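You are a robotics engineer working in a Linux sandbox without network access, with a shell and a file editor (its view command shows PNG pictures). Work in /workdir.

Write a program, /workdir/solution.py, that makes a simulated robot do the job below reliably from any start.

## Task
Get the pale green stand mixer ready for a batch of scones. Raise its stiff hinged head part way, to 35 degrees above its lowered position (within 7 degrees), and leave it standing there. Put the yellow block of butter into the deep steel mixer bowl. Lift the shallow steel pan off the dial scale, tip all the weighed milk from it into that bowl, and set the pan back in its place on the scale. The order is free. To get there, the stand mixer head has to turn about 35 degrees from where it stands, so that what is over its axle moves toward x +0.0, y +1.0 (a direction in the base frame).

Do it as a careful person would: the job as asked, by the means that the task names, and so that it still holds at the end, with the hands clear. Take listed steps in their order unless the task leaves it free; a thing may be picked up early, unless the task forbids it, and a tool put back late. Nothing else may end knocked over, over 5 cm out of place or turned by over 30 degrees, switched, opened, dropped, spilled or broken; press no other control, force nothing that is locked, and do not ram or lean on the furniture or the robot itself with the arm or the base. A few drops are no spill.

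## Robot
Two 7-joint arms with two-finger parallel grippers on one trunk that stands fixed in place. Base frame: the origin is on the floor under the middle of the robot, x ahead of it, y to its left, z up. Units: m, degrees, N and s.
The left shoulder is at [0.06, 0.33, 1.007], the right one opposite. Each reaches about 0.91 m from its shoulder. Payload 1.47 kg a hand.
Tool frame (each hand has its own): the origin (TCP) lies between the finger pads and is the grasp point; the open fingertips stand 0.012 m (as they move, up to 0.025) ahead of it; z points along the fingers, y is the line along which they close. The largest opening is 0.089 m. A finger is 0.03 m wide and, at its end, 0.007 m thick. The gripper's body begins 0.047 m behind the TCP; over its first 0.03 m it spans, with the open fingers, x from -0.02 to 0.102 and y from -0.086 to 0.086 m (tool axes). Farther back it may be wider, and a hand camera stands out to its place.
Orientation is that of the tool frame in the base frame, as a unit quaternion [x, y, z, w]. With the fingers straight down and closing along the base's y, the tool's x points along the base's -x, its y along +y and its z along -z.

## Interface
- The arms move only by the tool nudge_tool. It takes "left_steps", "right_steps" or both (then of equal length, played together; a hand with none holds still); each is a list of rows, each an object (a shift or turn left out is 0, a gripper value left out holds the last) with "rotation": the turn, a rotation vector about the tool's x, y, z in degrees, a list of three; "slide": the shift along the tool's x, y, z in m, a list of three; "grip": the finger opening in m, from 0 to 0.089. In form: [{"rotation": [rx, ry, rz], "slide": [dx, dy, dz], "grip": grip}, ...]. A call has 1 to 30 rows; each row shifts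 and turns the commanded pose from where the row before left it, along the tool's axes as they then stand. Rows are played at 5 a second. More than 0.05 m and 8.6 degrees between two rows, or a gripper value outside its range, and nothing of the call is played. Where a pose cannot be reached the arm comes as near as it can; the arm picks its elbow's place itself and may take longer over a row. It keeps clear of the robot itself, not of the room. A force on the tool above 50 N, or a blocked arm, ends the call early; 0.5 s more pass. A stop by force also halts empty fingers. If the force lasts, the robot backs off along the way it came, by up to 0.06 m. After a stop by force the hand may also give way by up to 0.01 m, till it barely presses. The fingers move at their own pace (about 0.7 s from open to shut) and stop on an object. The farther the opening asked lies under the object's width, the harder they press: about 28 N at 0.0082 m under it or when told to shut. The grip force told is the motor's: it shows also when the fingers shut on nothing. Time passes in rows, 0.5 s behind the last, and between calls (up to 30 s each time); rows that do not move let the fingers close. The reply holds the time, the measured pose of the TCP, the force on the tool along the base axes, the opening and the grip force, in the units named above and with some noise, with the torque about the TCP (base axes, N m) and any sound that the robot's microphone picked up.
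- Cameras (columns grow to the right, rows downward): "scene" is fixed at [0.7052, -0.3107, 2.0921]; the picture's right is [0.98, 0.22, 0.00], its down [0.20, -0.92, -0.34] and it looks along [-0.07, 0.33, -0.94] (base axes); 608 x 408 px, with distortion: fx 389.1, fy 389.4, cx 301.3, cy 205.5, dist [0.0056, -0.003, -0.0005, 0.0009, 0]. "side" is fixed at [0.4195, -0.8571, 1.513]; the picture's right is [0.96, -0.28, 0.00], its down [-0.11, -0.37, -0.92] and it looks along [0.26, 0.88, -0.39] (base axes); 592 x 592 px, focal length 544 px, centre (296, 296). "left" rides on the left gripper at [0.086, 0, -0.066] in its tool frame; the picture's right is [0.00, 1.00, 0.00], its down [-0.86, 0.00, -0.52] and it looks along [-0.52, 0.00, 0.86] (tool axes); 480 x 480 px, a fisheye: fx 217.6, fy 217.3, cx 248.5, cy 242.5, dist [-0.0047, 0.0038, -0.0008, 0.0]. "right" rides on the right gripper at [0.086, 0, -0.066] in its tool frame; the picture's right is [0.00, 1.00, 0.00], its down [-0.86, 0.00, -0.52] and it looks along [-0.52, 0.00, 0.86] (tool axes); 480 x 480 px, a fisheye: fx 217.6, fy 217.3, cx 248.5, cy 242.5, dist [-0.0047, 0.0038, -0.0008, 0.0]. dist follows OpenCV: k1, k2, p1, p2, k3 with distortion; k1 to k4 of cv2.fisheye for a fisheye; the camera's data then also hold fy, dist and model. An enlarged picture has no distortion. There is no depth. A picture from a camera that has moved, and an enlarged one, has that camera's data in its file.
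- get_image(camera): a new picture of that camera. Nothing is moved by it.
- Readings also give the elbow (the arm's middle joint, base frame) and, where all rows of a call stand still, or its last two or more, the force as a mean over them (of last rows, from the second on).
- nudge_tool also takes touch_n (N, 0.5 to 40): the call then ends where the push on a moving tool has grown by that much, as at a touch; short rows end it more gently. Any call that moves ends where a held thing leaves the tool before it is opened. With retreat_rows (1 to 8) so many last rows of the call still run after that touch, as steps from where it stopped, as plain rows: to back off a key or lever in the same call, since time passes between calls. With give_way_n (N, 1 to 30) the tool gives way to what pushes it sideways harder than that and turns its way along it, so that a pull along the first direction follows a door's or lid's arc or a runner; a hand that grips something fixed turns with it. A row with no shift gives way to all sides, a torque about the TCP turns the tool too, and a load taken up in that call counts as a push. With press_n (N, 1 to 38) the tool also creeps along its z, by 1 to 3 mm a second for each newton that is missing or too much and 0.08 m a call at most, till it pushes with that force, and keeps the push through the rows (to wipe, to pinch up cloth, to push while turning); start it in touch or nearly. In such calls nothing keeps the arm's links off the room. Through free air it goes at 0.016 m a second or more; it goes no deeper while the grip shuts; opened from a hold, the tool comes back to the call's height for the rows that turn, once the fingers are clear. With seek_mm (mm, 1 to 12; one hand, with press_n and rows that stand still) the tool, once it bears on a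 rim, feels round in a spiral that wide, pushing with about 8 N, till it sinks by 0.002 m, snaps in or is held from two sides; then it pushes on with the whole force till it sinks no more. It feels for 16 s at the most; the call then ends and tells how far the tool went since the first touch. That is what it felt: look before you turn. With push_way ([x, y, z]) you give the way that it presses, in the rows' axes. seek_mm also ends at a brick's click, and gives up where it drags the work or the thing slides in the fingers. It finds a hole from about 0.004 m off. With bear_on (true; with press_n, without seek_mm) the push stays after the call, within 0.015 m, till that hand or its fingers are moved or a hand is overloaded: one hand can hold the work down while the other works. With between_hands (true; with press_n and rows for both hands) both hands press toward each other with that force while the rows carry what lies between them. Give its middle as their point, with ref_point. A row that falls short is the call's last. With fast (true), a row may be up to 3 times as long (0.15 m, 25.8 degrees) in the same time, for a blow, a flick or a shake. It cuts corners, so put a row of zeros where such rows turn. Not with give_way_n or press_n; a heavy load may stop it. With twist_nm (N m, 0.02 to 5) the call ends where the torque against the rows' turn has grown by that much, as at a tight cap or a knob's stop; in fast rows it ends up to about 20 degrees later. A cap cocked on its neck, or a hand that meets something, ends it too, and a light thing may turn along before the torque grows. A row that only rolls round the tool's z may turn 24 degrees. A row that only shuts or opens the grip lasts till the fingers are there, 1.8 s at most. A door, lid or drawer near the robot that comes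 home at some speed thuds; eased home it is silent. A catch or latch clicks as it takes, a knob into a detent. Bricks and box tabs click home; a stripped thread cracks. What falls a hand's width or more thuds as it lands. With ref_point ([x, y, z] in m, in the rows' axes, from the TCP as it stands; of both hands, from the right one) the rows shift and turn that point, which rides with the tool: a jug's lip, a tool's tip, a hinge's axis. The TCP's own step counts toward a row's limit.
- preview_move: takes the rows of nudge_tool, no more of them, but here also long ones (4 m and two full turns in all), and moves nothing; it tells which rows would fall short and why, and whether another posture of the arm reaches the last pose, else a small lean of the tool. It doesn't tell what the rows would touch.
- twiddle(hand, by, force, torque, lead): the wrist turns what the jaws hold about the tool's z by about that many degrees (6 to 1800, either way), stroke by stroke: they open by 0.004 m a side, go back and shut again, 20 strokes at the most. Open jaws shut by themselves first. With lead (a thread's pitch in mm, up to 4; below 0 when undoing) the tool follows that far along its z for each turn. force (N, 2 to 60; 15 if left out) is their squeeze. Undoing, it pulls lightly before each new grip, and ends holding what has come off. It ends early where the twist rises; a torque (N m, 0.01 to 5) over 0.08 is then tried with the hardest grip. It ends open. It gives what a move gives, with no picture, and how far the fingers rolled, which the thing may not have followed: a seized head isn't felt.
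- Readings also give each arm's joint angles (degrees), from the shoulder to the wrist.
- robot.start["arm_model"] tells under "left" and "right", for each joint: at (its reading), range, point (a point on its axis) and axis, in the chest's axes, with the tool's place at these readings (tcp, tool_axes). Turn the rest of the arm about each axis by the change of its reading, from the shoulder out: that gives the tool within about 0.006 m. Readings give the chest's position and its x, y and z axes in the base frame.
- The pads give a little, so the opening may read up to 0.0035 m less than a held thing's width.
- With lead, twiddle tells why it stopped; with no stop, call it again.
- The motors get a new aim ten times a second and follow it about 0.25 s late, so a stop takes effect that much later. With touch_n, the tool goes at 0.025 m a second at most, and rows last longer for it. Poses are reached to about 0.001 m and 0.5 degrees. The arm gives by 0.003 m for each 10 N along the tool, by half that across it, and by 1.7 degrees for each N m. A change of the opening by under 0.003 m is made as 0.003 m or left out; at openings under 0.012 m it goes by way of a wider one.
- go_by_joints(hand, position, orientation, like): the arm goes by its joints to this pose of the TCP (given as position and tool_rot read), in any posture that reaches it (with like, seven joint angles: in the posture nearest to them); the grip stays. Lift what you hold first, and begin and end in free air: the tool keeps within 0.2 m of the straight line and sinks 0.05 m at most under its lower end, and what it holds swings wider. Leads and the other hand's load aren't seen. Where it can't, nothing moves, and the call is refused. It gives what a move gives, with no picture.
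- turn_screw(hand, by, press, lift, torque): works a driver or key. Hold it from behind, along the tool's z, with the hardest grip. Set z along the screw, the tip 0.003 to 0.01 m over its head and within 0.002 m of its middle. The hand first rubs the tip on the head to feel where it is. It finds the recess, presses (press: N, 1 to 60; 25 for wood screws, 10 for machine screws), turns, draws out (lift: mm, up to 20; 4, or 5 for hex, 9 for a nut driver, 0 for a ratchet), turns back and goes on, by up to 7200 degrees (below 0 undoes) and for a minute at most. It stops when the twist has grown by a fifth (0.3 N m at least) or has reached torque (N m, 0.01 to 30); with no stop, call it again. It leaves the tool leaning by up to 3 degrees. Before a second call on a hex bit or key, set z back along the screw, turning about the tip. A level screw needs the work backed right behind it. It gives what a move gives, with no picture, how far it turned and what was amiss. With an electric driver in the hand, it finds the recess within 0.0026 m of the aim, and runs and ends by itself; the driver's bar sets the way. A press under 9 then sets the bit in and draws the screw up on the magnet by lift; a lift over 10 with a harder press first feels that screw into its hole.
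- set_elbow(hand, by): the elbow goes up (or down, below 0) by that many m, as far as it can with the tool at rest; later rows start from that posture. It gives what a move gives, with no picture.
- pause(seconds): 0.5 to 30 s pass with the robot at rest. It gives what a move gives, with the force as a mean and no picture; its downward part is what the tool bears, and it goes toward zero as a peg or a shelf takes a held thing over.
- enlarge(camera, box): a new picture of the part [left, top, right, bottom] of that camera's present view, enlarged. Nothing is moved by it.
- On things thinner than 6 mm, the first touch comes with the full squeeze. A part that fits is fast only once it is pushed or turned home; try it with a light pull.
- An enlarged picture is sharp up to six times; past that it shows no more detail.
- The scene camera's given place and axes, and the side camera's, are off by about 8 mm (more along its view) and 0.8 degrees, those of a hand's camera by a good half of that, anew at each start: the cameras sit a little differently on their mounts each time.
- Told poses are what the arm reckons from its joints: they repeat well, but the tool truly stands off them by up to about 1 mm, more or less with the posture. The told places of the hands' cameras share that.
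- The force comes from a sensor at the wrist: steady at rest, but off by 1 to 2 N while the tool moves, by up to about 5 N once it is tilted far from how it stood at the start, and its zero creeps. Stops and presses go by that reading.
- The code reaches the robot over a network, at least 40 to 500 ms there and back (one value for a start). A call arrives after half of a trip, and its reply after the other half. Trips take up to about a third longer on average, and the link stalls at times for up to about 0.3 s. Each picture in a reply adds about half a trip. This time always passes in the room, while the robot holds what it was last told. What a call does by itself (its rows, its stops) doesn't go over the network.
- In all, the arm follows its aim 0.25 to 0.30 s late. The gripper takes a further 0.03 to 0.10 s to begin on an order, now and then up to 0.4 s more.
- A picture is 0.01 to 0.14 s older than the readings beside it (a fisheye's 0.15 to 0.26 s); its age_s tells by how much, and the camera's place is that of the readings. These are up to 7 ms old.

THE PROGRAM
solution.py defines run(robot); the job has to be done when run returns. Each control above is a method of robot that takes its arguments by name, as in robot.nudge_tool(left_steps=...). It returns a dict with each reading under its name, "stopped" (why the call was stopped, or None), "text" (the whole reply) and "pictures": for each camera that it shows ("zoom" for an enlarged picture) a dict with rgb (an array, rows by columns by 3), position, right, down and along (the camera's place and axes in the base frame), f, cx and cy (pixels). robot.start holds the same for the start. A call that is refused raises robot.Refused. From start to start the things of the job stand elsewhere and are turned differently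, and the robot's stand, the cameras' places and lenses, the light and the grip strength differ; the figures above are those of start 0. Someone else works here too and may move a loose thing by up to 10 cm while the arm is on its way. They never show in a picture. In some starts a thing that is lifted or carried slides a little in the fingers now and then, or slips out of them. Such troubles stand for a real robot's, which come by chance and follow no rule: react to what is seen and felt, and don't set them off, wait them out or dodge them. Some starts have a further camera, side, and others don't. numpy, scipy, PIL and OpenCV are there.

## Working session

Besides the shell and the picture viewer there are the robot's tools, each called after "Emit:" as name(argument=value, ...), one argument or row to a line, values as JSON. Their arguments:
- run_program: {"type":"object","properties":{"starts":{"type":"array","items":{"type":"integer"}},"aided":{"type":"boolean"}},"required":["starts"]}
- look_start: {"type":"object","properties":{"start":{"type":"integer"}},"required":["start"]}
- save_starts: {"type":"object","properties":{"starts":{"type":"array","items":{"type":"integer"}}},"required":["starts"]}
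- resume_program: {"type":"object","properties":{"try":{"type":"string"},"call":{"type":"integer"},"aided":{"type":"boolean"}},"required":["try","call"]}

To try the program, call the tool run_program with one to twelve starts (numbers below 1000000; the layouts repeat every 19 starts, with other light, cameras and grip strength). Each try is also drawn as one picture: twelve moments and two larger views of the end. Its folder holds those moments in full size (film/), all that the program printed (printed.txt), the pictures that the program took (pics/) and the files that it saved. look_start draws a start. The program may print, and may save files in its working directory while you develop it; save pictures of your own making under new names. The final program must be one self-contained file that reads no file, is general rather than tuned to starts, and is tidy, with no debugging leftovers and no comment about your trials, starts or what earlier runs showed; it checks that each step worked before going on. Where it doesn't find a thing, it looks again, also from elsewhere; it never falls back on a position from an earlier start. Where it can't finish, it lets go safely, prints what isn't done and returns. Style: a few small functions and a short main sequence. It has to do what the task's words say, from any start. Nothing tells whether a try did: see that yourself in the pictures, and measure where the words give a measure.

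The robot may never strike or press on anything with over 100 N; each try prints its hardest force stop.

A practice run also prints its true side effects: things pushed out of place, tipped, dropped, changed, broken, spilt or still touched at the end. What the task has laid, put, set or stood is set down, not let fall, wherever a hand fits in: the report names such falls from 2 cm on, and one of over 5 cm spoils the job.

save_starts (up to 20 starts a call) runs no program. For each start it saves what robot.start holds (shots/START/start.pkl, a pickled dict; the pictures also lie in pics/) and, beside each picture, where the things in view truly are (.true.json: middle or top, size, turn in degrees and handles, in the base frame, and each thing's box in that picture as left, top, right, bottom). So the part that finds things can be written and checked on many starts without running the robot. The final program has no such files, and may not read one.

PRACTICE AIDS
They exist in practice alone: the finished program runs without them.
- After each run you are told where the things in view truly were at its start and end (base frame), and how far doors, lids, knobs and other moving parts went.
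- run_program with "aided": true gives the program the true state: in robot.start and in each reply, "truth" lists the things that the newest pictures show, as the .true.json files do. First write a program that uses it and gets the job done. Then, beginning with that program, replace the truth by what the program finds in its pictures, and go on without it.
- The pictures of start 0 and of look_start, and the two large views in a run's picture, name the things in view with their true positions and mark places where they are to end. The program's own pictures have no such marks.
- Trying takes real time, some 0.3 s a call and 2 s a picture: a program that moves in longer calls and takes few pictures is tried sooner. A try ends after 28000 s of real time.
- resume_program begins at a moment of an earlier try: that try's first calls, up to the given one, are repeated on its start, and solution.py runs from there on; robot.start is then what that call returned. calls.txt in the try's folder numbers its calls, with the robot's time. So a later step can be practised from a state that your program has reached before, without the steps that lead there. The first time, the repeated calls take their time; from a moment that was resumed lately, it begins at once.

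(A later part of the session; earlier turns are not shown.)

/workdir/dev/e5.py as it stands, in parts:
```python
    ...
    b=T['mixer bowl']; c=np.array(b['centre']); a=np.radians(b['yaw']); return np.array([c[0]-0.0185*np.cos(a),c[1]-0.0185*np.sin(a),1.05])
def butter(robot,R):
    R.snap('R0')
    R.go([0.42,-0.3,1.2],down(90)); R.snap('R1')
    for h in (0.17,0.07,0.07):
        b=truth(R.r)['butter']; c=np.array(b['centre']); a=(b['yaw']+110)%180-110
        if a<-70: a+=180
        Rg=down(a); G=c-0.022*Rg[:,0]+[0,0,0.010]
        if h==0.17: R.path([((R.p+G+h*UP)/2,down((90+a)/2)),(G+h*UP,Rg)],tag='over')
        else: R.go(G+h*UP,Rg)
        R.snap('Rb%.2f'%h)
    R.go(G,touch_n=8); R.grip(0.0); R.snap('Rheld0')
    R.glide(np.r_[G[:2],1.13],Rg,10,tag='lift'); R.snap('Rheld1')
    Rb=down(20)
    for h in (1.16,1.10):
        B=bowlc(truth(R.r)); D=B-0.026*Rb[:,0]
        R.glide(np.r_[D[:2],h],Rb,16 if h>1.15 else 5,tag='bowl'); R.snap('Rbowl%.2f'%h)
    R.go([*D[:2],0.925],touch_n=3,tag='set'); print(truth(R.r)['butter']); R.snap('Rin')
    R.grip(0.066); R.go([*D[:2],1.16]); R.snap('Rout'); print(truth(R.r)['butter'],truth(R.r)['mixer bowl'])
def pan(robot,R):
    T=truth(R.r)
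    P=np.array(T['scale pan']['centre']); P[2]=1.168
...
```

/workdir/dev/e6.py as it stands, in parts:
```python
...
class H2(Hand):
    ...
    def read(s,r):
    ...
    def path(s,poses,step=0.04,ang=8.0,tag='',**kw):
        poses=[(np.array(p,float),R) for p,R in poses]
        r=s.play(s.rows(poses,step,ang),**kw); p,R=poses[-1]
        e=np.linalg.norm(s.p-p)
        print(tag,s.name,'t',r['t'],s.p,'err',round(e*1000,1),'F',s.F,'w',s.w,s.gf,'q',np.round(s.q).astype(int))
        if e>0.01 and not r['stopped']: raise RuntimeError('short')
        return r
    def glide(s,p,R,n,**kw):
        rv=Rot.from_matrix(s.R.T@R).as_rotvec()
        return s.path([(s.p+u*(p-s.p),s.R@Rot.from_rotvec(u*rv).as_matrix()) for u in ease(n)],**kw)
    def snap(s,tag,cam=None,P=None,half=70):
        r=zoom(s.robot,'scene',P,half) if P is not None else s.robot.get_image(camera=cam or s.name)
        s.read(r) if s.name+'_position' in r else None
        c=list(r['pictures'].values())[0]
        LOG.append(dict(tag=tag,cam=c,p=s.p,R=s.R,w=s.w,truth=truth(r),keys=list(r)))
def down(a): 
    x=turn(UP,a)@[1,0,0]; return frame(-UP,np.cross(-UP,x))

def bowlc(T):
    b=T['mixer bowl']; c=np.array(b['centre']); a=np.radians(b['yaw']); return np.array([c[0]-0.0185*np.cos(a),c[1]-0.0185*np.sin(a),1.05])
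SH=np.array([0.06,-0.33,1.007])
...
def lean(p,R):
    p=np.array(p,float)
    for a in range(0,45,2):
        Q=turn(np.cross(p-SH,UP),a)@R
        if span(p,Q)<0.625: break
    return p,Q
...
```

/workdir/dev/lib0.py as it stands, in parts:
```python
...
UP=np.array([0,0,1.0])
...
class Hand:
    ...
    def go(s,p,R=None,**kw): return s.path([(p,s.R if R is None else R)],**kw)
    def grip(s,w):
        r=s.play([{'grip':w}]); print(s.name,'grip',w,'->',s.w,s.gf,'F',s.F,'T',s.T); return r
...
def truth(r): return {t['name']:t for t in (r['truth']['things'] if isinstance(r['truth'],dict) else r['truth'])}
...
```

Emit:
run_program(
  starts=[11,0,2,3],
  aided=true,
)

```text
start 11: the program ran to its end; ended at 33 s after 18 calls; force stops 0; side effects: none; picture: runs/007_start11/film.png
truly, at the start (base frame, m): stand mixer head middle [0.831, 0.344, 1.186], turned to -0.0 degrees (shut 0.0, open 50.0); butter middle [0.356, -0.104, 0.918], turned -78.0 degrees; mixer bowl middle [0.538, 0.063, 0.975], turned -91.0 degrees; scale pan middle [0.802, -0.148, 1.147], turned 135.0 degrees
truly, at the end (base frame, m): stand mixer head middle [0.831, 0.344, 1.186], turned to -0.0 degrees (shut 0.0, open 50.0); butter middle [0.534, 0.077, 0.942], turned -139.0 degrees; mixer bowl middle [0.538, 0.063, 0.975], turned -91.0 degrees; scale pan middle [0.802, -0.148, 1.147], turned 135.0 degrees; dial scale needle middle [0.801, -0.035, 1.007], turned to 9.0 degrees (shut -60.0, open 380.0); stand mixer beater middle [0.774, 0.286, 1.032], turned to 0.0 degrees (shut 0.0, open 180.0); dial scale cradle middle [0.802, -0.148, 1.12], slid to 0.0004 (shut -0.002, open 0.016); dial scale middle [0.802, -0.118, 0.998], turned -180.0 degrees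; egg middle [0.922, 0.102, 0.995], turned 94.0 degrees; egg middle [0.93, 0.134, 0.966], turned 149.0 degrees
truly, parts that move: stand mixer head turns from 0 (shut) to 50 (open) degrees: -0 at the start, -0 to -0 on the way, -0 at the end; dial scale cradle slides from -2 (shut) to 16 (open) mm: 0.4 at the start, 0.4 to 0.4 on the way, 0.4 at the end; dial scale needle turns from -60 (shut) to 380 (open) degrees: 9 at the start, 9 to 9 on the way, 9 at the end; stand mixer beater turns from 0 (shut) to 180 (open) degrees: 0 at the start, 0 to 0 on the way, 0 at the end
p 0.06 -> 0.0602 0.0 F [0.1 0.1 0.3] T [-0.01  0.01  0.  ]
right grip 0.056999999999999995 -> 0.057 0.1 F [0.2 0.  0.2] T [-0.01  0.03  0.  ]
right grip 0.05399999999999999 -> 0.0544 0.8 F [0.2 0.3 0.3] T [-0.03 -0.01  0.  ]
right grip 0.05099999999999999 -> 0.0525 5.3 F [0.3 0.1 1. ] T [-0.01 -0.02 -0.01]
0.0525 5.3 [0.3 0.1 1. ] [ 0.02 -0.03  0.  ]
  ** t 17.1 butter world [ 0.356 -0.104  0.918] -> [ 0.355 -0.104  1.101] yaw -78.0 tilt 0 tcp [ 0.3599 -0.1259  1.11  ]
lift right t 17.1 [ 0.3599 -0.1259  1.11  ] err 0.8 F [ 0.1  0.1 -1.6] w 0.0525 5.0 q [ 52 -22 -14 115  -5  87 -63]
{'name': 'butter', 'centre': [0.355, -0.104, 1.101], 'size': [0.1, 0.055, 0.036], 'yaw': -78.0, 'tilt': 0, 'foot_top_z': [1.083, 1.12]}
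0.0525 4.9 [ 0.1  0.1 -2. ] [-0.07  0.    0.  ] {'name': 'butter', 'centre': [0.355, -0.104, 1.101], 'size': [0.1, 0.055, 0.036], 'yaw': -78.0, 'tilt': 0, 'foot_top_z': [1.083, 1.12]}
  ** t 24.5 butter in hand [ 0.022 -0.     0.009] -> [0.023 0.    0.013] yaw -139.0 tilt 1 tcp [0.5196 0.0645 1.12  ]
bowl right t 24.5 [0.5196 0.0645 1.12  ] err 1.0 F [ 0.3  0.  -1.6] w 0.0525 5.5 q [ 48  28 -12  56   6  93  -3]
  ** t 25.9 butter in hand [0.023 0.    0.013] -> [0.024 0.    0.017] yaw -140.0 tilt 10 tcp [0.5185 0.0639 1.021 ]
 right t 25.9 [0.5185 0.0639 1.021 ] err 1.2 F [ 0.2  0.  -1.4] w 0.0525 5.3 q [ 51  27 -15  73   7  81  -4]
  ** t 29.0 butter world [ 0.355 -0.104  1.101] -> [0.536 0.078 0.949] yaw -140.0 tilt 10 tcp [0.5183 0.0642 0.9674]
STOPPED stopped in row 2 (right hand): the force on the tool changed by as much as was asked; the commanded pose now lies on the row's line, as far along as the tool got
set right t 29.0 [0.5183 0.0642 0.9674] err 42.4 F [ 0.8  0.1 -2.2] w 0.0525 4.9 q [ 52  27 -14  81   7  72  -4]
{'name': 'butter', 'centre': [0.536, 0.078, 0.949], 'size': [0.1, 0.055, 0.036], 'yaw': -140.0, 'tilt': 10, 'foot_top_z': [0.922, 0.975]}
  ** t 30.2 butter world [0.536 0.078 0.949] -> [0.534 0.077 0.942] yaw -139.0 tilt 7 tcp [0.5186 0.0645 0.9676]
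right grip 0.066 -> 0.0659 0.0 F [ 0.5 -0.2  0.2] T [0.03 0.07 0.  ]
 right t 32.7 [0.5193 0.0647 1.119 ] err 1.2 F [0.3 0.1 0.2] w 0.0659 0.1 q [ 48  28 -13  56   6  93  -3]
{'name': 'butter', 'centre': [0.534, 0.077, 0.942], 'size': [0.1, 0.055, 0.036], 'yaw': -139.0, 'tilt': 7, 'foot_top_z': [0.918, 0.966]} {'name': 'mixer bowl', 'centre': [0.538, 0.063, 0.975], 'size': [0.237, 0.2, 0.15], 'yaw': -91.0, 'tilt': 0, 'foot_top_z': [0.9, 1.05], 'handles': [[0.537, -0.048, 1.0]]}

start 0: the program ran to its end; ended at 36 s after 19 calls; force stops 0; side effects: none; picture: runs/007_start0/film.png
truly, at the start (base frame, m): stand mixer head middle [0.544, 0.33, 1.186], turned to -0.0 degrees (shut 0.0, open 50.0); butter middle [0.726, -0.314, 0.918], turned 32.0 degrees; mixer bowl middle [0.528, 0.027, 0.975], turned -178.0 degrees; scale pan middle [0.872, -0.038, 1.147], turned -180.0 degrees; stand mixer speed dial middle [0.617, 0.405, 1.189], turned to 0.0 degrees (shut 0.0, open 120.0); stand mixer beater middle [0.545, 0.25, 1.032], turned to 0.0 degrees (shut 0.0, open 180.0); stand mixer middle [0.545, 0.32, 1.013], turned 0.0 degrees
truly, at the end (base frame, m): stand mixer head middle [0.544, 0.33, 1.186], turned to -0.0 degrees (shut 0.0, open 50.0); butter middle [0.545, 0.026, 0.942], turned 36.0 degrees; mixer bowl middle [0.527, 0.027, 0.975], turned -178.0 degrees; scale pan middle [0.872, -0.038, 1.147], turned -180.0 degrees; stand mixer beater middle [0.545, 0.25, 1.032], turned to 0.0 degrees (shut 0.0, open 180.0); stand mixer speed dial middle [0.617, 0.405, 1.189], turned to 0.0 degrees (shut 0.0, open 120.0); stand mixer middle [0.545, 0.32, 1.013], turned 0.0 degrees; dial scale cradle middle [0.872, -0.038, 1.12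], slid to 0.0004 (shut -0.002, open 0.016); egg middle [0.78, 0.224, 0.995], turned 139.0 degrees; dial scale middle [0.851, -0.017, 0.998], turned -135.0 degrees; egg middle [0.763, 0.252, 0.966], turned -166.0 degrees; egg middle [0.816, 0.22, 0.965], turned -173.0 degrees; egg middle [0.738, 0.303, 0.966], turned 176.0 degrees; egg middle [0.75, 0.331, 0.999], turned 7.0 degrees; egg middle [0.841, 0.253, 0.988], turned -17.0 degrees; egg middle [0.81, 0.28, 0.966], turned -129.0 degrees
truly, parts that move: stand mixer head turns from 0 (shut) to 50 (open) degrees: -0 at the start, -0 to -0 on the way, -0 at the end; stand mixer speed dial turns from 0 (shut) to 120 (open) degrees: 0 at the start, 0 to 0 on the way, 0 at the end; stand mixer beater turns from 0 (shut) to 180 (open) degrees: 0 at the start, 0 to 0 on the way, 0 at the end; dial scale cradle slides from -2 (shut) to 16 (open) mm: 0.4 at the start, 0.4 to 0.4 on the way, 0.4 at the end
 right t 3.0 [ 0.4207 -0.2997  1.1999] err 0.8 F [-0.4  0.3  0.4] w 0.0887 0.1 q [ 39 -19 -25  95  -8 102 -77]
 right t 6.1 [ 0.7073 -0.3242  0.9658] err 1.5 F [-0.3  0.2 -0.4] w 0.0887 0.0 q [ 20  41 -33  64  22  80 -42]
 right t 8.3 [ 0.7069 -0.3259  0.9266] err 0.8 F [ 0.   0.  -0.1] w 0.0887 0.0 q [ 22  42 -35  70  23  75 -44]
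right grip 0.06 -> 0.0601 0.0 F [ 0.1 -0.1 -0.1] T [0.01 0.03 0.  ]
right grip 0.056999999999999995 -> 0.0567 0.0 F [ 0.1 -0.2 -0.1] T [0.02 0.02 0.  ]
right grip 0.05399999999999999 -> 0.0542 0.8 F [-0.2  0.   0.3] T [0.03 0.   0.  ]
right grip 0.05099999999999999 -> 0.0524 5.4 F [-0.2 -0.2  0.7] T [ 0.03  0.01 -0.01]
right grip 0.04799999999999999 -> 0.0512 10.3 F [-0.7 -0.2  2.4] T [ 0.08 -0.08 -0.02]
0.0512 10.9 [ 0.7 -0.5  1.9] [ 0.03 -0.09 -0.01]
lift right t 18.5 [ 0.708  -0.326   1.1095] err 0.9 F [ 0.2 -0.1 -2.1] w 0.0512 10.8 q [ 21  32 -35  58  20  83 -40]
{'name': 'butter', 'centre': [0.729, -0.315, 1.105], 'size': [0.1, 0.055, 0.036], 'yaw': 33.0, 'tilt': 12, 'foot_top_z': [1.075, 1.134]}
0.0512 10.8 [ 0.2 -0.1 -2.1] [-0.01  0.06  0.01] {'name': 'butter', 'centre': [0.729, -0.315, 1.105], 'size': [0.1, 0.055, 0.036], 'yaw': 33.0, 'tilt': 12, 'foot_top_z': [1.075, 1.134]}
bowl right t 26.6 [0.526  0.012  1.1192] err 1.0 F [ 0.4 -0.2 -2.5] w 0.0512 10.2 q [ 55  27 -30  58  13  98  -7]
 right t 28.7 [0.5258 0.0132 1.0201] err 1.0 F [ 0.   0.  -2.3] w 0.0512 10.5 q [ 59  22 -29  82  11  78  -7]
STOPPED stopped in row 3 (right hand): the force on the tool changed by as much as was asked; the commanded pose now lies on the row's line, as far along as the tool got
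set right t 32.5 [0.5261 0.0122 0.9517] err 26.7 F [ 0.4  0.1 -2.1] w 0.0512 10.1 q [ 61  24 -30  91  13  68  -8]
{'name': 'butter', 'centre': [0.545, 0.026, 0.942], 'size': [0.1, 0.055, 0.036], 'yaw': 36.0, 'tilt': 2, 'foot_top_z': [0.923, 0.962]}
  ** t 34.3 butter world [ 0.726 -0.314  0.918] -> [0.545 0.026 0.942] yaw 36.0 tilt 3 tcp [0.525  0.012  0.9519]
right grip 0.066 -> 0.066 0.0 F [ 0.2  0.  -0.1] T [0.02 0.03 0.  ]
 right t 35.9 [0.5251 0.0127 1.1189] err 1.3 F [ 0.1  0.3 -0.5] w 0.066 0.1 q [ 54  26 -28  59  12  97  -6]
{'name': 'butter', 'centre': [0.545, 0.026, 0.942], 'size': [0.1, 0.055, 0.036], 'yaw': 36.0, 'tilt': 3, 'foot_top_z': [0.921, 0.962]} {'name': 'mixer bowl', 'centre': [0.527, 0.027, 0.975], 'size': [0.237, 0.2, 0.15], 'yaw': -178.0, 'tilt': 0, 'foot_top_z': [0.9, 1.05], 'handles': [[0.416, 0.023, 1.0]]}

start 2: the program ran to its end; ended at 35 s after 19 calls; force stops 0; side effects: none; picture: runs/007_start2/film.png
truly, at the start (base frame, m): stand mixer head middle [0.544, 0.33, 1.186], turned to -0.0 degrees (shut 0.0, open 50.0); butter middle [0.596, -0.333, 0.918], turned -16.0 degrees; mixer bowl middle [0.516, -0.064, 0.975], turned -55.0 degrees; scale pan middle [0.872, -0.038, 1.147], turned -180.0 degrees; stand mixer speed dial middle [0.617, 0.405, 1.189], turned to 0.0 degrees (shut 0.0, open 120.0); stand mixer beater middle [0.545, 0.25, 1.032], turned to 0.0 degrees (shut 0.0, open 180.0); stand mixer middle [0.545, 0.32, 1.013], turned 0.0 degrees
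truly, at the end (base frame, m): stand mixer head middle [0.544, 0.33, 1.186], turned to -0.0 degrees (shut 0.0, open 50.0); butter middle [0.496, -0.055, 0.937], turned 32.0 degrees; mixer bowl middle [0.515, -0.064, 0.975], turned -55.0 degrees; scale pan middle [0.872, -0.038, 1.147], turned -180.0 degrees; stand mixer speed dial middle [0.617, 0.405, 1.189], turned to 0.0 degrees (shut 0.0, open 120.0); stand mixer beater middle [0.545, 0.25, 1.032], turned to 0.0 degrees (shut 0.0, open 180.0); stand mixer middle [0.545, 0.32, 1.013], turned 0.0 degrees; dial scale cradle middle [0.872, -0.038, 1.12], slid to 0.0004 (shut -0.002, open 0.016); dial scale middle [0.851, -0.017, 0.998], turned -135.0 degrees; egg middle [0.78, 0.224, 0.995], turned 139.0 degrees; egg middle [0.763, 0.252, 0.966], turned -166.0 degrees
truly, parts that move: stand mixer head turns from 0 (shut) to 50 (open) degrees: -0 at the start, -0 to -0 on the way, -0 at the end; stand mixer speed dial turns from 0 (shut) to 120 (open) degrees: 0 at the start, 0 to 0 on the way, 0 at the end; stand mixer beater turns from 0 (shut) to 180 (open) degrees: 0 at the start, 0 to 0 on the way, 0 at the end; dial scale cradle slides from -2 (shut) to 16 (open) mm: 0.4 at the start, 0.4 to 0.4 on the way, 0.4 at the end
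 right t 3.0 [ 0.4205 -0.2993  1.1998] err 0.9 F [-0.1  0.1  0.1] w 0.0889 0.0 q [ 39 -19 -25  95  -8 102 -77]
 right t 6.8 [ 0.5841 -0.3289  0.9663] err 0.9 F [-0.4  0.   0.2] w 0.0889 0.1 q [ 25  12 -27 104   6  66  11]
 right t 9.1 [ 0.5847 -0.3299  0.9256] err 0.5 F [-0.3  0.1  0.2] w 0.0889 0.0 q [ 28  14 -30 108   9  60   9]
right grip 0.06 -> 0.0601 0.0 F [-0.3  0.1  0.2] T [-0.01 -0.05  0.01]
right grip 0.056999999999999995 -> 0.0568 0.3 F [-0.3  0.1  0.2] T [-0.02 -0.05  0.01]
right grip 0.05399999999999999 -> 0.0543 1.0 F [-0.3  0.3  0.5] T [ 0.01 -0.05  0.01]
right grip 0.05099999999999999 -> 0.0528 4.7 F [-0.5  0.1  0.9] T [-0.01 -0.11  0.01]
right grip 0.04799999999999999 -> 0.0513 9.9 F [-0.1  0.2  0.5] T [-0.08 -0.17  0.01]
0.0513 9.9 [0.3 0.1 0.1] [-0.07 -0.16  0.01]
lift right t 19.0 [ 0.5841 -0.3291  1.1091] err 1.1 F [-0.1  0.1 -2.1] w 0.0513 9.1 q [ 26  12 -30  81   6  89  12]
{'name': 'butter', 'centre': [0.595, -0.333, 1.101], 'size': [0.1, 0.055, 0.036], 'yaw': -16.0, 'tilt': 0, 'foot_top_z': [1.083, 1.119]}
0.0513 10.2 [-0.1  0.1 -2.2] [0. 0. 0.] {'name': 'butter', 'centre': [0.595, -0.333, 1.101], 'size': [0.1, 0.055, 0.036], 'yaw': -16.0, 'tilt': 0, 'foot_top_z': [1.082, 1.119]}
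bowl right t 26.4 [ 0.4838 -0.0626  1.1203] err 0.5 F [-0.1 -0.1 -2.1] w 0.0513 9.4 q [ 42   6 -11  85   1  90  -1]
 right t 28.0 [ 0.4832 -0.0629  1.0199] err 0.3 F [-0.1 -0.1 -2. ] w 0.0513 9.5 q [ 42   4 -10 103   1  73  -1]
STOPPED stopped in row 3 (right hand): the force on the tool changed by as much as was asked; the commanded pose now lies on the row's line, as far along as the tool got
set right t 31.5 [ 0.4835 -0.0625  0.9577] err 32.7 F [-0.3  0.1 -2.2] w 0.0513 9.8 q [ 41   7 -10 111   1  63  -1]
{'name': 'butter', 'centre': [0.495, -0.056, 0.948], 'size': [0.1, 0.055, 0.036], 'yaw': 32.0, 'tilt': 6, 'foot_top_z': [0.925, 0.972]}
  ** t 32.8 butter world [ 0.596 -0.333  0.918] -> [ 0.496 -0.055  0.937] yaw 32.0 tilt 15 tcp [ 0.4836 -0.0624  0.9582]
right grip 0.066 -> 0.066 0.0 F [-0.3 -0.1 -0.4] T [ 0.01 -0.05  0.  ]
 right t 34.4 [ 0.4827 -0.0634  1.1187] err 1.6 F [-0.2  0.3 -0.3] w 0.066 0.2 q [40  5 -8 86  1 89  0]
{'name': 'butter', 'centre': [0.496, -0.055, 0.937], 'size': [0.1, 0.055, 0.036], 'yaw': 32.0, 'tilt': 16, 'foot_top_z': [0.906, 0.967]} {'name': 'mixer bowl', 'centre': [0.515, -0.064, 0.975], 'size': [0.237, 0.2, 0.15], 'yaw': -55.0, 'tilt': 0, 'foot_top_z': [0.9, 1.05], 'handles': [[0.58, -0.155, 1.0]]}

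start 3: the program ran to its end; ended at 43 s after 21 calls; force stops 0; side effects: butter broken; picture: runs/007_start3/film.png
truly, at the start (base frame, m): stand mixer head middle [0.544, 0.38, 1.186], turned to -0.0 degrees (shut 0.0, open 50.0); butter middle [0.639, -0.271, 0.918], turned -6.0 degrees; mixer bowl middle [0.537, 0.043, 0.975], turned 173.0 degrees; scale pan middle [0.872, 0.012, 1.147], turned -180.0 degrees; stand mixer beater middle [0.545, 0.3, 1.032], turned to 0.0 degrees (shut 0.0, open 180.0); stand mixer speed dial middle [0.617, 0.455, 1.189], turned to 0.0 degrees (shut 0.0, open 120.0); stand mixer middle [0.545, 0.37, 1.013], turned 0.0 degrees
truly, at the end (base frame, m): stand mixer head middle [0.544, 0.38, 1.186], turned to -0.0 degrees (shut 0.0, open 50.0); butter middle [0.543, 0.032, 0.938], turned 37.0 degrees; mixer bowl middle [0.536, 0.043, 0.975], turned 173.0 degrees; scale pan middle [0.872, 0.012, 1.147], turned -180.0 degrees; dial scale needle middle [0.791, 0.092, 1.007], turned to 9.0 degrees (shut -60.0, open 380.0); stand mixer beater middle [0.545, 0.3, 1.032], turned to 0.0 degrees (shut 0.0, open 180.0); stand mixer speed dial middle [0.617, 0.455, 1.189], turned to 0.0 degrees (shut 0.0, open 120.0); dial scale cradle middle [0.872, 0.012, 1.12], slid to 0.0004 (shut -0.002, open 0.016); dial scale middle [0.851, 0.033, 0.998], turned -135.0 degrees; stand mixer middle [0.545, 0.37, 1.013], turned 0.0 degrees; egg middle [0.78, 0.274, 0.995], turned 139.0 degrees; egg middle [0.763, 0.302, 0.966], turned -166.0 degrees; egg middle [0.816, 0.27, 0.965], turned -173.0 degrees; egg middle [0.738, 0.353, 0.966], turned 176.0 degrees; egg middle [0.841, 0.303, 0.988], turned -17.0 degrees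; egg middle [0.75, 0.381, 0.999], turned 7.0 degrees
truly, parts that move: stand mixer head turns from 0 (shut) to 50 (open) degrees: -0 at the start, -0 to -0 on the way, -0 at the end; stand mixer beater turns from 0 (shut) to 180 (open) degrees: 0 at the start, 0 to 0 on the way, 0 at the end; stand mixer speed dial turns from 0 (shut) to 120 (open) degrees: 0 at the start, 0 to 0 on the way, 0 at the end; dial scale needle turns from -60 (shut) to 380 (open) degrees: 9 at the start, 9 to 9 on the way, 9 at the end; dial scale cradle slides from -2 (shut) to 16 (open) mm: 0.4 at the start, 0.4 to 0.4 on the way, 0.4 at the end
67] err 1.6 F [-0.1  0.  -0.4] w 0.0889 0.0 q [ 31  25 -31  88  13  71   4]
 right t 9.7 [ 0.6389 -0.2711  0.926 ] err 0.1 F [-0.8  0.  -0.4] w 0.0889 0.1 q [ 30  26 -30  92  14  65   3]
right grip 0.06 -> 0.0601 0.0 F [-0.6  0.1 -0.1] T [-0.02 -0.1   0.  ]
right grip 0.056999999999999995 -> 0.0567 0.2 F [-0.4  0.1 -0.1] T [-0.02 -0.08  0.  ]
right grip 0.05399999999999999 -> 0.0543 1.6 F [-0.4  0.4  0.1] T [-0.04 -0.07 -0.01]
right grip 0.05099999999999999 -> 0.0525 5.1 F [-0.4 -0.1 -0.3] T [ 0.   -0.18 -0.01]
right grip 0.04799999999999999 -> 0.0507 11.1 F [ 0.2  0.2 -0.2] T [-0.02 -0.13 -0.03]
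right grip 0.044999999999999984 -> 0.0481 11.9 F [-1.9 -0.2  3.4] T [0.04 0.04 0.05]
right grip 0.04199999999999998 -> 0.0455 15.5 F [-1.4 -0.3  3.7] T [0.09 0.09 0.  ]
0.0455 15.8 [-1.6 -0.4  3.3] [ 0.04 -0.28 -0.01]
lift right t 25.2 [ 0.6384 -0.2717  1.1095] err 1.0 F [-0.6  0.  -2.3] w 0.0455 14.9 q [ 25  27 -30  61  13  95   5]
{'name': 'butter', 'centre': [0.638, -0.272, 1.1], 'size': [0.1, 0.055, 0.036], 'yaw': -6.0, 'tilt': 0, 'foot_top_z': [1.082, 1.118]}
0.0455 15.2 [-0.4  0.1 -2.4] [-0.01 -0.06 -0.01] {'name': 'butter', 'centre': [0.638, -0.272, 1.1], 'size': [0.1, 0.055, 0.036], 'yaw': -6.0, 'tilt': 0, 'foot_top_z': [1.082, 1.118]}
bowl right t 33.2 [0.5346 0.0248 1.1193] err 0.8 F [-0.4  0.1 -2.2] w 0.0455 14.8 q [ 47  27 -16  57   8  95  -4]
 right t 35.3 [0.5347 0.0257 1.02  ] err 0.6 F [-0.5 -0.1 -2.2] w 0.0455 15.1 q [ 51  25 -19  77   8  80  -5]
STOPPED stopped in row 2 (right hand): the force on the tool changed by as much as was asked; the commanded pose now lies on the row's line, as far along as the tool got
set right t 38.6 [0.5347 0.0259 0.9708] err 45.8 F [-0.3  0.2 -2.1] w 0.0455 15.1 q [ 51  25 -18  84   8  72  -5]
{'name': 'butter', 'centre': [0.535, 0.026, 0.961], 'size': [0.1, 0.055, 0.036], 'yaw': 37.0, 'tilt': 0, 'foot_top_z': [0.943, 0.98]}
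  ** t 40.6 butter world [ 0.639 -0.271  0.918] -> [0.543 0.032 0.938] yaw 37.0 tilt 17 tcp [0.5348 0.0252 0.9714]
right grip 0.066 -> 0.0663 0.0 F [-0.3  0.3 -0.3] T [-0.04 -0.05 -0.01]
 right t 42.8 [0.5343 0.0255 1.1194] err 0.7 F [-0.6  0.1 -0.7] w 0.0663 0.0 q [ 47  27 -17  56   8  95  -4]
{'name': 'butter', 'centre': [0.543, 0.032, 0.938], 'size': [0.1, 0.055, 0.036], 'yaw': 37.0, 'tilt': 17, 'foot_top_z': [0.906, 0.969]} {'name': 'mixer bowl', 'centre': [0.536, 0.043, 0.975], 'size': [0.237, 0.2, 0.15], 'yaw': 173.0, 'tilt': 0, 'foot_top_z': [0.9, 1.05], 'handles': [[0.425, 0.057, 1.0]]}
```

```bash
cd /workdir; python3 - <<'E'
s=open('dev/e5.py').read()
e6=open('dev/e6.py').read()
leanf=e6[e6.index('SH=np'):e6.index('def run')]
s=s[:s.index('def butter')]+leanf+'''def butter(robot,R):
    R.snap('R0')
    R.go([0.42,-0.3,1.2],down(90)); R.snap('R1')
    for h in (0.17,0.07,0.07):
        b=truth(R.r)['butter']; c=np.array(b['centre']); a=(b['yaw']+70)%180-70
        Rg=down(a); G=c-0.015*Rg[:,0]+[0,0,0.008]
        if h==0.17: R.path([((R.p+G+h*UP)/2,down((90+a)/2)),lean(G+h*UP,Rg)],tag='over')
        else: R.go(G+h*UP,Rg)
        R.snap('Rb%.2f'%h)
    R.go(G,touch_n=8)
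    for w in (0.0595,0.0535,0.0505): R.grip(w)
    R.snap('Rheld0')
    R.glide(*lean([*G[:2],1.12],Rg),12,tag='lift'); R.snap('Rheld1')
    for h in (1.16,1.10):
        B=bowlc(truth(R.r)); Rb=down(np.degrees(np.arctan2(*(B-SH)[1::-1]))); D=B-0.023*Rb[:,0]
        R.glide(*lean([*D[:2],h],Rb),16 if h>1.15 else 5,tag='bowl'); R.snap('Rbowl%.2f'%h)
    R.go([*D[:2],1.02],Rb)
    R.go([*D[:2],0.925],touch_n=3,tag='set'); print(truth(R.r)['butter']); R.snap('Rin')
    R.grip(0.066); R.path([([*D[:2],1.02],Rb),lean([*D[:2],1.16],Rb)]); R.snap('Rout'); print(truth(R.r)['butter'],truth(R.r)['mixer bowl'])
'''+s[s.index('def pan'):]
s='''OUT=open('out.txt','w')
import builtins
def print(*a): builtins.print(*a,file=OUT,flush=True)
'''+s
open('dev/e7.py','w').write(s)
E
cat dev/lib0.py dev/e7.py > solution.py
```

```text
(no output)
```

Emit:
run_program(
  starts=[0,1,5,7,8,11,14,15,17,18],
  aided=true,
)

```text
start 0: the program ran to its end; ended at 110 s after 73 calls; force stops 0; side effects: none; picture: runs/008_start0/film.png
truly, at the start (base frame, m): stand mixer head middle [0.544, 0.33, 1.186], turned to -0.0 degrees (shut 0.0, open 50.0); butter middle [0.726, -0.314, 0.918], turned 32.0 degrees; mixer bowl middle [0.528, 0.027, 0.975], turned -178.0 degrees; scale pan middle [0.872, -0.038, 1.147], turned -180.0 degrees; stand mixer speed dial middle [0.617, 0.405, 1.189], turned to 0.0 degrees (shut 0.0, open 120.0); stand mixer beater middle [0.545, 0.25, 1.032], turned to 0.0 degrees (shut 0.0, open 180.0); stand mixer middle [0.545, 0.32, 1.013], turned 0.0 degrees
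truly, at the end (base frame, m): stand mixer head middle [0.543, 0.385, 1.248], turned to 35.3 degrees (shut 0.0, open 50.0); butter middle [0.542, 0.024, 0.942], turned 36.0 degrees; mixer bowl middle [0.528, 0.027, 0.975], turned -178.0 degrees; scale pan middle [0.875, -0.041, 1.147], turned 178.0 degrees; stand mixer beater middle [0.544, 0.229, 1.169], turned to 0.0 degrees (shut 0.0, open 180.0); stand mixer speed dial middle [0.616, 0.446, 1.208], turned to 0.0 degrees (shut 0.0, open 120.0); stand mixer middle [0.545, 0.32, 1.013], turned 0.0 degrees
truly, parts that move: stand mixer head turns from 0 (shut) to 50 (open) degrees: -0 at the start, -0 to 35.3 on the way, 35.3 at the end; stand mixer speed dial turns from 0 (shut) to 120 (open) degrees: 0 at the start, 0 to 0 on the way, 0 at the end; stand mixer beater turns from 0 (shut) to 180 (open) degrees: 0 at the start, 0 to 0 on the way, 0 at the end; dial scale needle turns from -60 (shut) to 380 (open) degrees: 9 at the start, -15.9 to 9 on the way, 0 at the end; dial scale cradle slides from -2 (shut) to 16 (open) mm: 0.4 at the start, -0.7 to 0.4 on the way, 0 at the end; first aid box door turns from 0 (shut) to 110 (open) degrees: 0 at the start, 0 to 0 on the way, 0 at the end

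start 1: the program ran to its end; ended at 114 s after 73 calls; force stops 0; side effects: none; picture: runs/008_start1/film.png
truly, at the start (base frame, m): stand mixer head middle [0.544, 0.28, 1.186], turned to -0.0 degrees (shut 0.0, open 50.0); butter middle [0.717, -0.385, 0.918], turned -159.0 degrees; mixer bowl middle [0.505, -0.087, 0.975], turned 179.0 degrees; scale pan middle [0.872, -0.088, 1.147], turned -180.0 degrees; stand mixer speed dial middle [0.617, 0.355, 1.189], turned to 0.0 degrees (shut 0.0, open 120.0); stand mixer beater middle [0.545, 0.2, 1.032], turned to 0.0 degrees (shut 0.0, open 180.0); stand mixer middle [0.545, 0.27, 1.013], turned 0.0 degrees
truly, at the end (base frame, m): stand mixer head middle [0.543, 0.333, 1.247], turned to 34.3 degrees (shut 0.0, open 50.0); butter middle [0.517, -0.091, 0.942], turned -152.0 degrees; mixer bowl middle [0.505, -0.087, 0.975], turned 179.0 degrees; scale pan middle [0.878, -0.083, 1.147], turned 178.0 degrees; stand mixer beater middle [0.544, 0.179, 1.165], turned to 0.0 degrees (shut 0.0, open 180.0); stand mixer speed dial middle [0.616, 0.395, 1.208], turned to 0.0 degrees (shut 0.0, open 120.0); stand mixer middle [0.545, 0.27, 1.013], turned 0.0 degrees
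truly, parts that move: stand mixer head turns from 0 (shut) to 50 (open) degrees: -0 at the start, -0 to 34.3 on the way, 34.3 at the end; stand mixer speed dial turns from 0 (shut) to 120 (open) degrees: 0 at the start, 0 to 0 on the way, 0 at the end; stand mixer beater turns from 0 (shut) to 180 (open) degrees: 0 at the start, 0 to 0 on the way, 0 at the end; dial scale needle turns from -60 (shut) to 380 (open) degrees: 9 at the start, -15.9 to 11.6 on the way, 0 at the end; dial scale cradle slides from -2 (shut) to 16 (open) mm: 0.4 at the start, -0.7 to 0.5 on the way, 0 at the end; first aid box door turns from 0 (shut) to 110 (open) degrees: 0 at the start, 0 to 0 on the way, 0 at the end

start 5: the program ran to its end; ended at 124 s after 73 calls; force stops 0; side effects: none; picture: runs/008_start5/film.png
truly, at the start (base frame, m): stand mixer head middle [0.544, 0.33, 1.186], turned to -0.0 degrees (shut 0.0, open 50.0); butter middle [0.492, -0.323, 0.918], turned 10.0 degrees; mixer bowl middle [0.583, -0.061, 0.975], turned 88.0 degrees; scale pan middle [0.872, -0.038, 1.147], turned -180.0 degrees; stand mixer speed dial middle [0.617, 0.405, 1.189], turned to 0.0 degrees (shut 0.0, open 120.0); stand mixer beater middle [0.545, 0.25, 1.032], turned to 0.0 degrees (shut 0.0, open 180.0); stand mixer middle [0.545, 0.32, 1.013], turned 0.0 degrees
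truly, at the end (base frame, m): stand mixer head middle [0.543, 0.384, 1.248], turned to 34.9 degrees (shut 0.0, open 50.0); butter middle [0.576, -0.083, 0.942], turned 26.0 degrees; mixer bowl middle [0.583, -0.061, 0.975], turned 88.0 degrees; scale pan middle [0.874, -0.042, 1.147], turned 178.0 degrees; stand mixer beater middle [0.544, 0.229, 1.167], turned to 0.0 degrees (shut 0.0, open 180.0); stand mixer speed dial middle [0.616, 0.446, 1.208], turned to 0.0 degrees (shut 0.0, open 120.0); stand mixer middle [0.545, 0.32, 1.013], turned 0.0 degrees
truly, parts that move: stand mixer head turns from 0 (shut) to 50 (open) degrees: -0 at the start, -0 to 34.9 on the way, 34.9 at the end; stand mixer speed dial turns from 0 (shut) to 120 (open) degrees: 0 at the start, 0 to 0 on the way, 0 at the end; stand mixer beater turns from 0 (shut) to 180 (open) degrees: 0 at the start, 0 to 0 on the way, 0 at the end; dial scale needle turns from -60 (shut) to 380 (open) degrees: 9 at the start, -15.9 to 9 on the way, 0 at the end; dial scale cradle slides from -2 (shut) to 16 (open) mm: 0.4 at the start, -0.7 to 0.4 on the way, 0 at the end; first aid box door turns from 0 (shut) to 110 (open) degrees: 0 at the start, 0 to 0 on the way, 0 at the end

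start 7: the program ran to its end; ended at 115 s after 73 calls; force stops 0; side effects: none; picture: runs/008_start7/film.png
truly, at the start (base frame, m): stand mixer head middle [0.544, 0.38, 1.186], turned to -0.0 degrees (shut 0.0, open 50.0); butter middle [0.445, -0.27, 0.918], turned 70.0 degrees; mixer bowl middle [0.534, -0.013, 0.975], turned 8.0 degrees; scale pan middle [0.872, 0.012, 1.147], turned -180.0 degrees; stand mixer beater middle [0.545, 0.3, 1.032], turned to 0.0 degrees (shut 0.0, open 180.0); stand mixer speed dial middle [0.617, 0.455, 1.189], turned to 0.0 degrees (shut 0.0, open 120.0); stand mixer middle [0.545, 0.37, 1.013], turned 0.0 degrees
truly, at the end (base frame, m): stand mixer head middle [0.543, 0.434, 1.248], turned to 35.1 degrees (shut 0.0, open 50.0); butter middle [0.51, -0.019, 0.941], turned 34.0 degrees; mixer bowl middle [0.534, -0.013, 0.975], turned 9.0 degrees; scale pan middle [0.875, 0.007, 1.147], turned 178.0 degrees; stand mixer beater middle [0.544, 0.279, 1.168], turned to 0.0 degrees (shut 0.0, open 180.0); stand mixer speed dial middle [0.616, 0.496, 1.208], turned to 0.0 degrees (shut 0.0, open 120.0); stand mixer middle [0.545, 0.37, 1.013], turned 0.0 degrees
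truly, parts that move: stand mixer head turns from 0 (shut) to 50 (open) degrees: -0 at the start, -0 to 35.1 on the way, 35.1 at the end; stand mixer beater turns from 0 (shut) to 180 (open) degrees: 0 at the start, 0 to 0 on the way, 0 at the end; stand mixer speed dial turns from 0 (shut) to 120 (open) degrees: 0 at the start, 0 to 0 on the way, 0 at the end; dial scale needle turns from -60 (shut) to 380 (open) degrees: 9 at the start, -15.9 to 9 on the way, 0 at the end; dial scale cradle slides from -2 (shut) to 16 (open) mm: 0.4 at the start, -0.7 to 0.4 on the way, 0 at the end; first aid box door turns from 0 (shut) to 110 (open) degrees: 0 at the start, 0 to 0 on the way, 0 at the end

start 8: the program ran to its end; ended at 110 s after 75 calls; force stops 0; side effects: mixer bowl tipped; mixer bowl on the floor; spilled 117 ml or g; mixer bowl was pushed out of place; something was spilt; picture: runs/008_start8/film.png
truly, at the start (base frame, m): stand mixer head middle [0.544, 0.28, 1.186], turned to -0.0 degrees (shut 0.0, open 50.0); butter middle [0.718, -0.283, 0.918], turned -101.0 degrees; mixer bowl middle [0.524, -0.136, 0.975], turned 87.0 degrees; scale pan middle [0.872, -0.088, 1.147], turned -180.0 degrees; stand mixer speed dial middle [0.617, 0.355, 1.189], turned to 0.0 degrees (shut 0.0, open 120.0); stand mixer beater middle [0.545, 0.2, 1.032], turned to 0.0 degrees (shut 0.0, open 180.0); stand mixer middle [0.545, 0.27, 1.013], turned 0.0 degrees
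truly, at the end (base frame, m): stand mixer head middle [0.543, 0.333, 1.247], turned to 34.7 degrees (shut 0.0, open 50.0); butter middle [0.437, -0.13, 0.918], turned -152.0 degrees; mixer bowl middle [0.176, -0.384, 0.075], turned 81.0 degrees; scale pan middle [0.875, -0.092, 1.147], turned 178.0 degrees; stand mixer beater middle [0.544, 0.179, 1.166], turned to 0.0 degrees (shut 0.0, open 180.0); stand mixer speed dial middle [0.616, 0.396, 1.208], turned to 0.0 degrees (shut 0.0, open 120.0); stand mixer middle [0.545, 0.27, 1.013], turned 0.0 degrees
truly, parts that move: stand mixer head turns from 0 (shut) to 50 (open) degrees: -0 at the start, -0 to 34.7 on the way, 34.7 at the end; stand mixer speed dial turns from 0 (shut) to 120 (open) degrees: 0 at the start, 0 to 0 on the way, 0 at the end; stand mixer beater turns from 0 (shut) to 180 (open) degrees: 0 at the start, 0 to 0 on the way, 0 at the end; dial scale needle turns from -60 (shut) to 380 (open) degrees: 9 at the start, -15.9 to 9 on the way, 0 at the end; dial scale cradle slides from -2 (shut) to 16 (open) mm: 0.4 at the start, -0.7 to 0.4 on the way, 0 at the end; first aid box door turns from 0 (shut) to 110 (open) degrees: 0 at the start, 0 to 0 on the way, 0 at the end

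start 11: the program ran to its end; ended at 113 s after 73 calls; force stops 0; side effects: none; picture: runs/008_start11/film.png
truly, at the start (base frame, m): stand mixer head middle [0.831, 0.344, 1.186], turned to -0.0 degrees (shut 0.0, open 50.0); butter middle [0.356, -0.104, 0.918], turned -78.0 degrees; mixer bowl middle [0.538, 0.063, 0.975], turned -91.0 degrees; scale pan middle [0.802, -0.148, 1.147], turned 135.0 degrees
truly, at the end (base frame, m): stand mixer head middle [0.867, 0.382, 1.247], turned to 34.7 degrees (shut 0.0, open 50.0); butter middle [0.532, 0.076, 0.941], turned -139.0 degrees; mixer bowl middle [0.538, 0.063, 0.975], turned -91.0 degrees; scale pan middle [0.803, -0.138, 1.148], turned 142.0 degrees; first aid box door middle [0.615, -0.404, 1.598], turned to 0.0 degrees (shut 0.0, open 110.0); blue plasters box middle [0.711, -0.372, 1.548], turned -135.0 degrees; stand mixer beater middle [0.759, 0.273, 1.167], turned to 0.0 degrees (shut 0.0, open 180.0)
truly, parts that move: stand mixer head turns from 0 (shut) to 50 (open) degrees: -0 at the start, -0 to 34.7 on the way, 34.7 at the end; stand mixer beater turns from 0 (shut) to 180 (open) degrees: 0 at the start, 0 to 0 on the way, 0 at the end; stand mixer speed dial turns from 0 (shut) to 120 (open) degrees: 0 at the start, 0 to 0 on the way, 0 at the end; dial scale needle turns from -60 (shut) to 380 (open) degrees: 9 at the start, -15.9 to 9 on the way, -0 at the end; dial scale cradle slides from -2 (shut) to 16 (open) mm: 0.4 at the start, -0.7 to 0.4 on the way, -0 at the end; first aid box door turns from 0 (shut) to 110 (open) degrees: 0 at the start, 0 to 0 on the way, 0 at the end

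start 14: the program ran to its end; ended at 115 s after 73 calls; force stops 0; side effects: mixer bowl tipped; butter broken; spilled 35 ml or g; mixer bowl was pushed out of place; something was spilt; picture: runs/008_start14/film.png
truly, at the start (base frame, m): stand mixer head middle [0.544, 0.33, 1.186], turned to -0.0 degrees (shut 0.0, open 50.0); butter middle [0.456, -0.321, 0.918], turned -115.0 degrees; mixer bowl middle [0.501, -0.064, 0.975], turned -3.0 degrees; scale pan middle [0.872, -0.038, 1.147], turned -180.0 degrees; stand mixer speed dial middle [0.617, 0.405, 1.189], turned to 0.0 degrees (shut 0.0, open 120.0); stand mixer beater middle [0.545, 0.25, 1.032], turned to 0.0 degrees (shut 0.0, open 180.0); stand mixer middle [0.545, 0.32, 1.013], turned 0.0 degrees
truly, at the end (base frame, m): stand mixer head middle [0.543, 0.384, 1.248], turned to 34.9 degrees (shut 0.0, open 50.0); butter middle [0.455, -0.321, 0.918], turned -115.0 degrees; mixer bowl middle [0.636, -0.137, 0.971], turned 53.0 degrees; scale pan middle [0.871, -0.032, 1.147], turned -177.0 degrees; stand mixer beater middle [0.544, 0.229, 1.167], turned to 0.0 degrees (shut 0.0, open 180.0); stand mixer speed dial middle [0.616, 0.446, 1.208], turned to 0.0 degrees (shut 0.0, open 120.0); stand mixer middle [0.545, 0.32, 1.013], turned 0.0 degrees
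truly, parts that move: stand mixer head turns from 0 (shut) to 50 (open) degrees: -0 at the start, -0 to 34.9 on the way, 34.9 at the end; stand mixer speed dial turns from 0 (shut) to 120 (open) degrees: 0 at the start, 0 to 0 on the way, 0 at the end; stand mixer beater turns from 0 (shut) to 180 (open) degrees: 0 at the start, 0 to 0 on the way, 0 at the end; dial scale needle turns from -60 (shut) to 380 (open) degrees: 9 at the start, -15.9 to 9 on the way, 0 at the end; dial scale cradle slides from -2 (shut) to 16 (open) mm: 0.4 at the start, -0.7 to 0.4 on the way, 0 at the end; first aid box door turns from 0 (shut) to 110 (open) degrees: 0 at the start, 0 to 0 on the way, 0 at the end

start 15: the program ran to its end; ended at 115 s after 73 calls; force stops 0; side effects: mixer bowl was pushed out of place; picture: runs/008_start15/film.png
truly, at the start (base frame, m): stand mixer head middle [0.544, 0.28, 1.186], turned to -0.0 degrees (shut 0.0, open 50.0); butter middle [0.516, -0.324, 0.918], turned -132.0 degrees; mixer bowl middle [0.537, -0.08, 0.975], turned -41.0 degrees; scale pan middle [0.872, -0.088, 1.147], turned -180.0 degrees; stand mixer speed dial middle [0.617, 0.355, 1.189], turned to 0.0 degrees (shut 0.0, open 120.0); stand mixer beater middle [0.545, 0.2, 1.032], turned to 0.0 degrees (shut 0.0, open 180.0); stand mixer middle [0.545, 0.27, 1.013], turned 0.0 degrees
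truly, at the end (base frame, m): stand mixer head middle [0.543, 0.334, 1.248], turned to 34.8 degrees (shut 0.0, open 50.0); butter middle [0.462, -0.02, 0.957], turned -142.0 degrees; mixer bowl middle [0.505, -0.01, 0.975], turned -66.0 degrees; scale pan middle [0.875, -0.092, 1.147], turned 177.0 degrees; stand mixer beater middle [0.544, 0.179, 1.167], turned to 0.0 degrees (shut 0.0, open 180.0); stand mixer speed dial middle [0.616, 0.396, 1.208], turned to 0.0 degrees (shut 0.0, open 120.0); stand mixer middle [0.545, 0.27, 1.013], turned 0.0 degrees
truly, parts that move: stand mixer head turns from 0 (shut) to 50 (open) degrees: -0 at the start, -0 to 34.8 on the way, 34.8 at the end; stand mixer speed dial turns from 0 (shut) to 120 (open) degrees: 0 at the start, 0 to 0 on the way, 0 at the end; stand mixer beater turns from 0 (shut) to 180 (open) degrees: 0 at the start, 0 to 0 on the way, 0 at the end; dial scale needle turns from -60 (shut) to 380 (open) degrees: 9 at the start, -15.9 to 9 on the way, 0 at the end; dial scale cradle slides from -2 (shut) to 16 (open) mm: 0.4 at the start, -0.7 to 0.4 on the way, 0 at the end; first aid box door turns from 0 (shut) to 110 (open) degrees: 0 at the start, 0 to 0 on the way, 0 at the end

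start 17: the program ran to its end; ended at 122 s after 73 calls; force stops 0; side effects: none; picture: runs/008_start17/film.png
truly, at the start (base frame, m): stand mixer head middle [0.544, 0.38, 1.186], turned to -0.0 degrees (shut 0.0, open 50.0); butter middle [0.496, -0.195, 0.918], turned -161.0 degrees; mixer bowl middle [0.524, 0.006, 0.975], turned -101.0 degrees; scale pan middle [0.872, 0.012, 1.147], turned -180.0 degrees; stand mixer beater middle [0.545, 0.3, 1.032], turned to 0.0 degrees (shut 0.0, open 180.0); stand mixer speed dial middle [0.617, 0.455, 1.189], turned to 0.0 degrees (shut 0.0, open 120.0); stand mixer middle [0.545, 0.37, 1.013], turned 0.0 degrees
truly, at the end (base frame, m): stand mixer head middle [0.543, 0.433, 1.247], turned to 34.6 degrees (shut 0.0, open 50.0); butter middle [0.522, 0.02, 0.942], turned -143.0 degrees; mixer bowl middle [0.524, 0.006, 0.975], turned -101.0 degrees; scale pan middle [0.875, 0.007, 1.147], turned 177.0 degrees; stand mixer beater middle [0.544, 0.279, 1.166], turned to 0.0 degrees (shut 0.0, open 180.0); stand mixer speed dial middle [0.616, 0.496, 1.208], turned to 0.0 degrees (shut 0.0, open 120.0); stand mixer middle [0.545, 0.37, 1.013], turned 0.0 degrees
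truly, parts that move: stand mixer head turns from 0 (shut) to 50 (open) degrees: -0 at the start, -0 to 34.6 on the way, 34.6 at the end; stand mixer beater turns from 0 (shut) to 180 (open) degrees: 0 at the start, 0 to 0 on the way, 0 at the end; stand mixer speed dial turns from 0 (shut) to 120 (open) degrees: 0 at the start, 0 to 0 on the way, 0 at the end; dial scale needle turns from -60 (shut) to 380 (open) degrees: 9 at the start, -15.9 to 9 on the way, 0 at the end; dial scale cradle slides from -2 (shut) to 16 (open) mm: 0.4 at the start, -0.7 to 0.4 on the way, 0 at the end; first aid box door turns from 0 (shut) to 110 (open) degrees: 0 at the start, 0 to 0 on the way, 0 at the end

start 18: the program ran to its end; ended at 121 s after 73 calls; force stops 0; side effects: none; picture: runs/008_start18/film.png
truly, at the start (base frame, m): stand mixer head middle [0.544, 0.33, 1.186], turned to -0.0 degrees (shut 0.0, open 50.0); butter middle [0.519, -0.215, 0.918], turned 149.0 degrees; mixer bowl middle [0.501, -0.005, 0.975], turned 85.0 degrees; scale pan middle [0.872, -0.038, 1.147], turned -180.0 degrees; stand mixer speed dial middle [0.617, 0.405, 1.189], turned to 0.0 degrees (shut 0.0, open 120.0); stand mixer beater middle [0.545, 0.25, 1.032], turned to 0.0 degrees (shut 0.0, open 180.0); stand mixer middle [0.545, 0.32, 1.013], turned 0.0 degrees
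truly, at the end (base frame, m): stand mixer head middle [0.543, 0.384, 1.248], turned to 34.8 degrees (shut 0.0, open 50.0); butter middle [0.494, -0.027, 0.942], turned -145.0 degrees; mixer bowl middle [0.501, -0.005, 0.975], turned 85.0 degrees; scale pan middle [0.875, -0.042, 1.147], turned 178.0 degrees; stand mixer beater middle [0.544, 0.229, 1.167], turned to 0.0 degrees (shut 0.0, open 180.0); stand mixer speed dial middle [0.616, 0.446, 1.208], turned to 0.0 degrees (shut 0.0, open 120.0); stand mixer middle [0.545, 0.32, 1.013], turned 0.0 degrees
truly, parts that move: stand mixer head turns from 0 (shut) to 50 (open) degrees: -0 at the start, -0 to 34.8 on the way, 34.8 at the end; stand mixer speed dial turns from 0 (shut) to 120 (open) degrees: 0 at the start, 0 to 0 on the way, 0 at the end; stand mixer beater turns from 0 (shut) to 180 (open) degrees: 0 at the start, 0 to 0 on the way, 0 at the end; dial scale needle turns from -60 (shut) to 380 (open) degrees: 9 at the start, -15.9 to 9 on the way, 0 at the end; dial scale cradle slides from -2 (shut) to 16 (open) mm: 0.4 at the start, -0.7 to 0.4 on the way, 0 at the end; first aid box door turns from 0 (shut) to 110 (open) degrees: 0 at the start, 0 to 0 on the way, 0 at the end
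```

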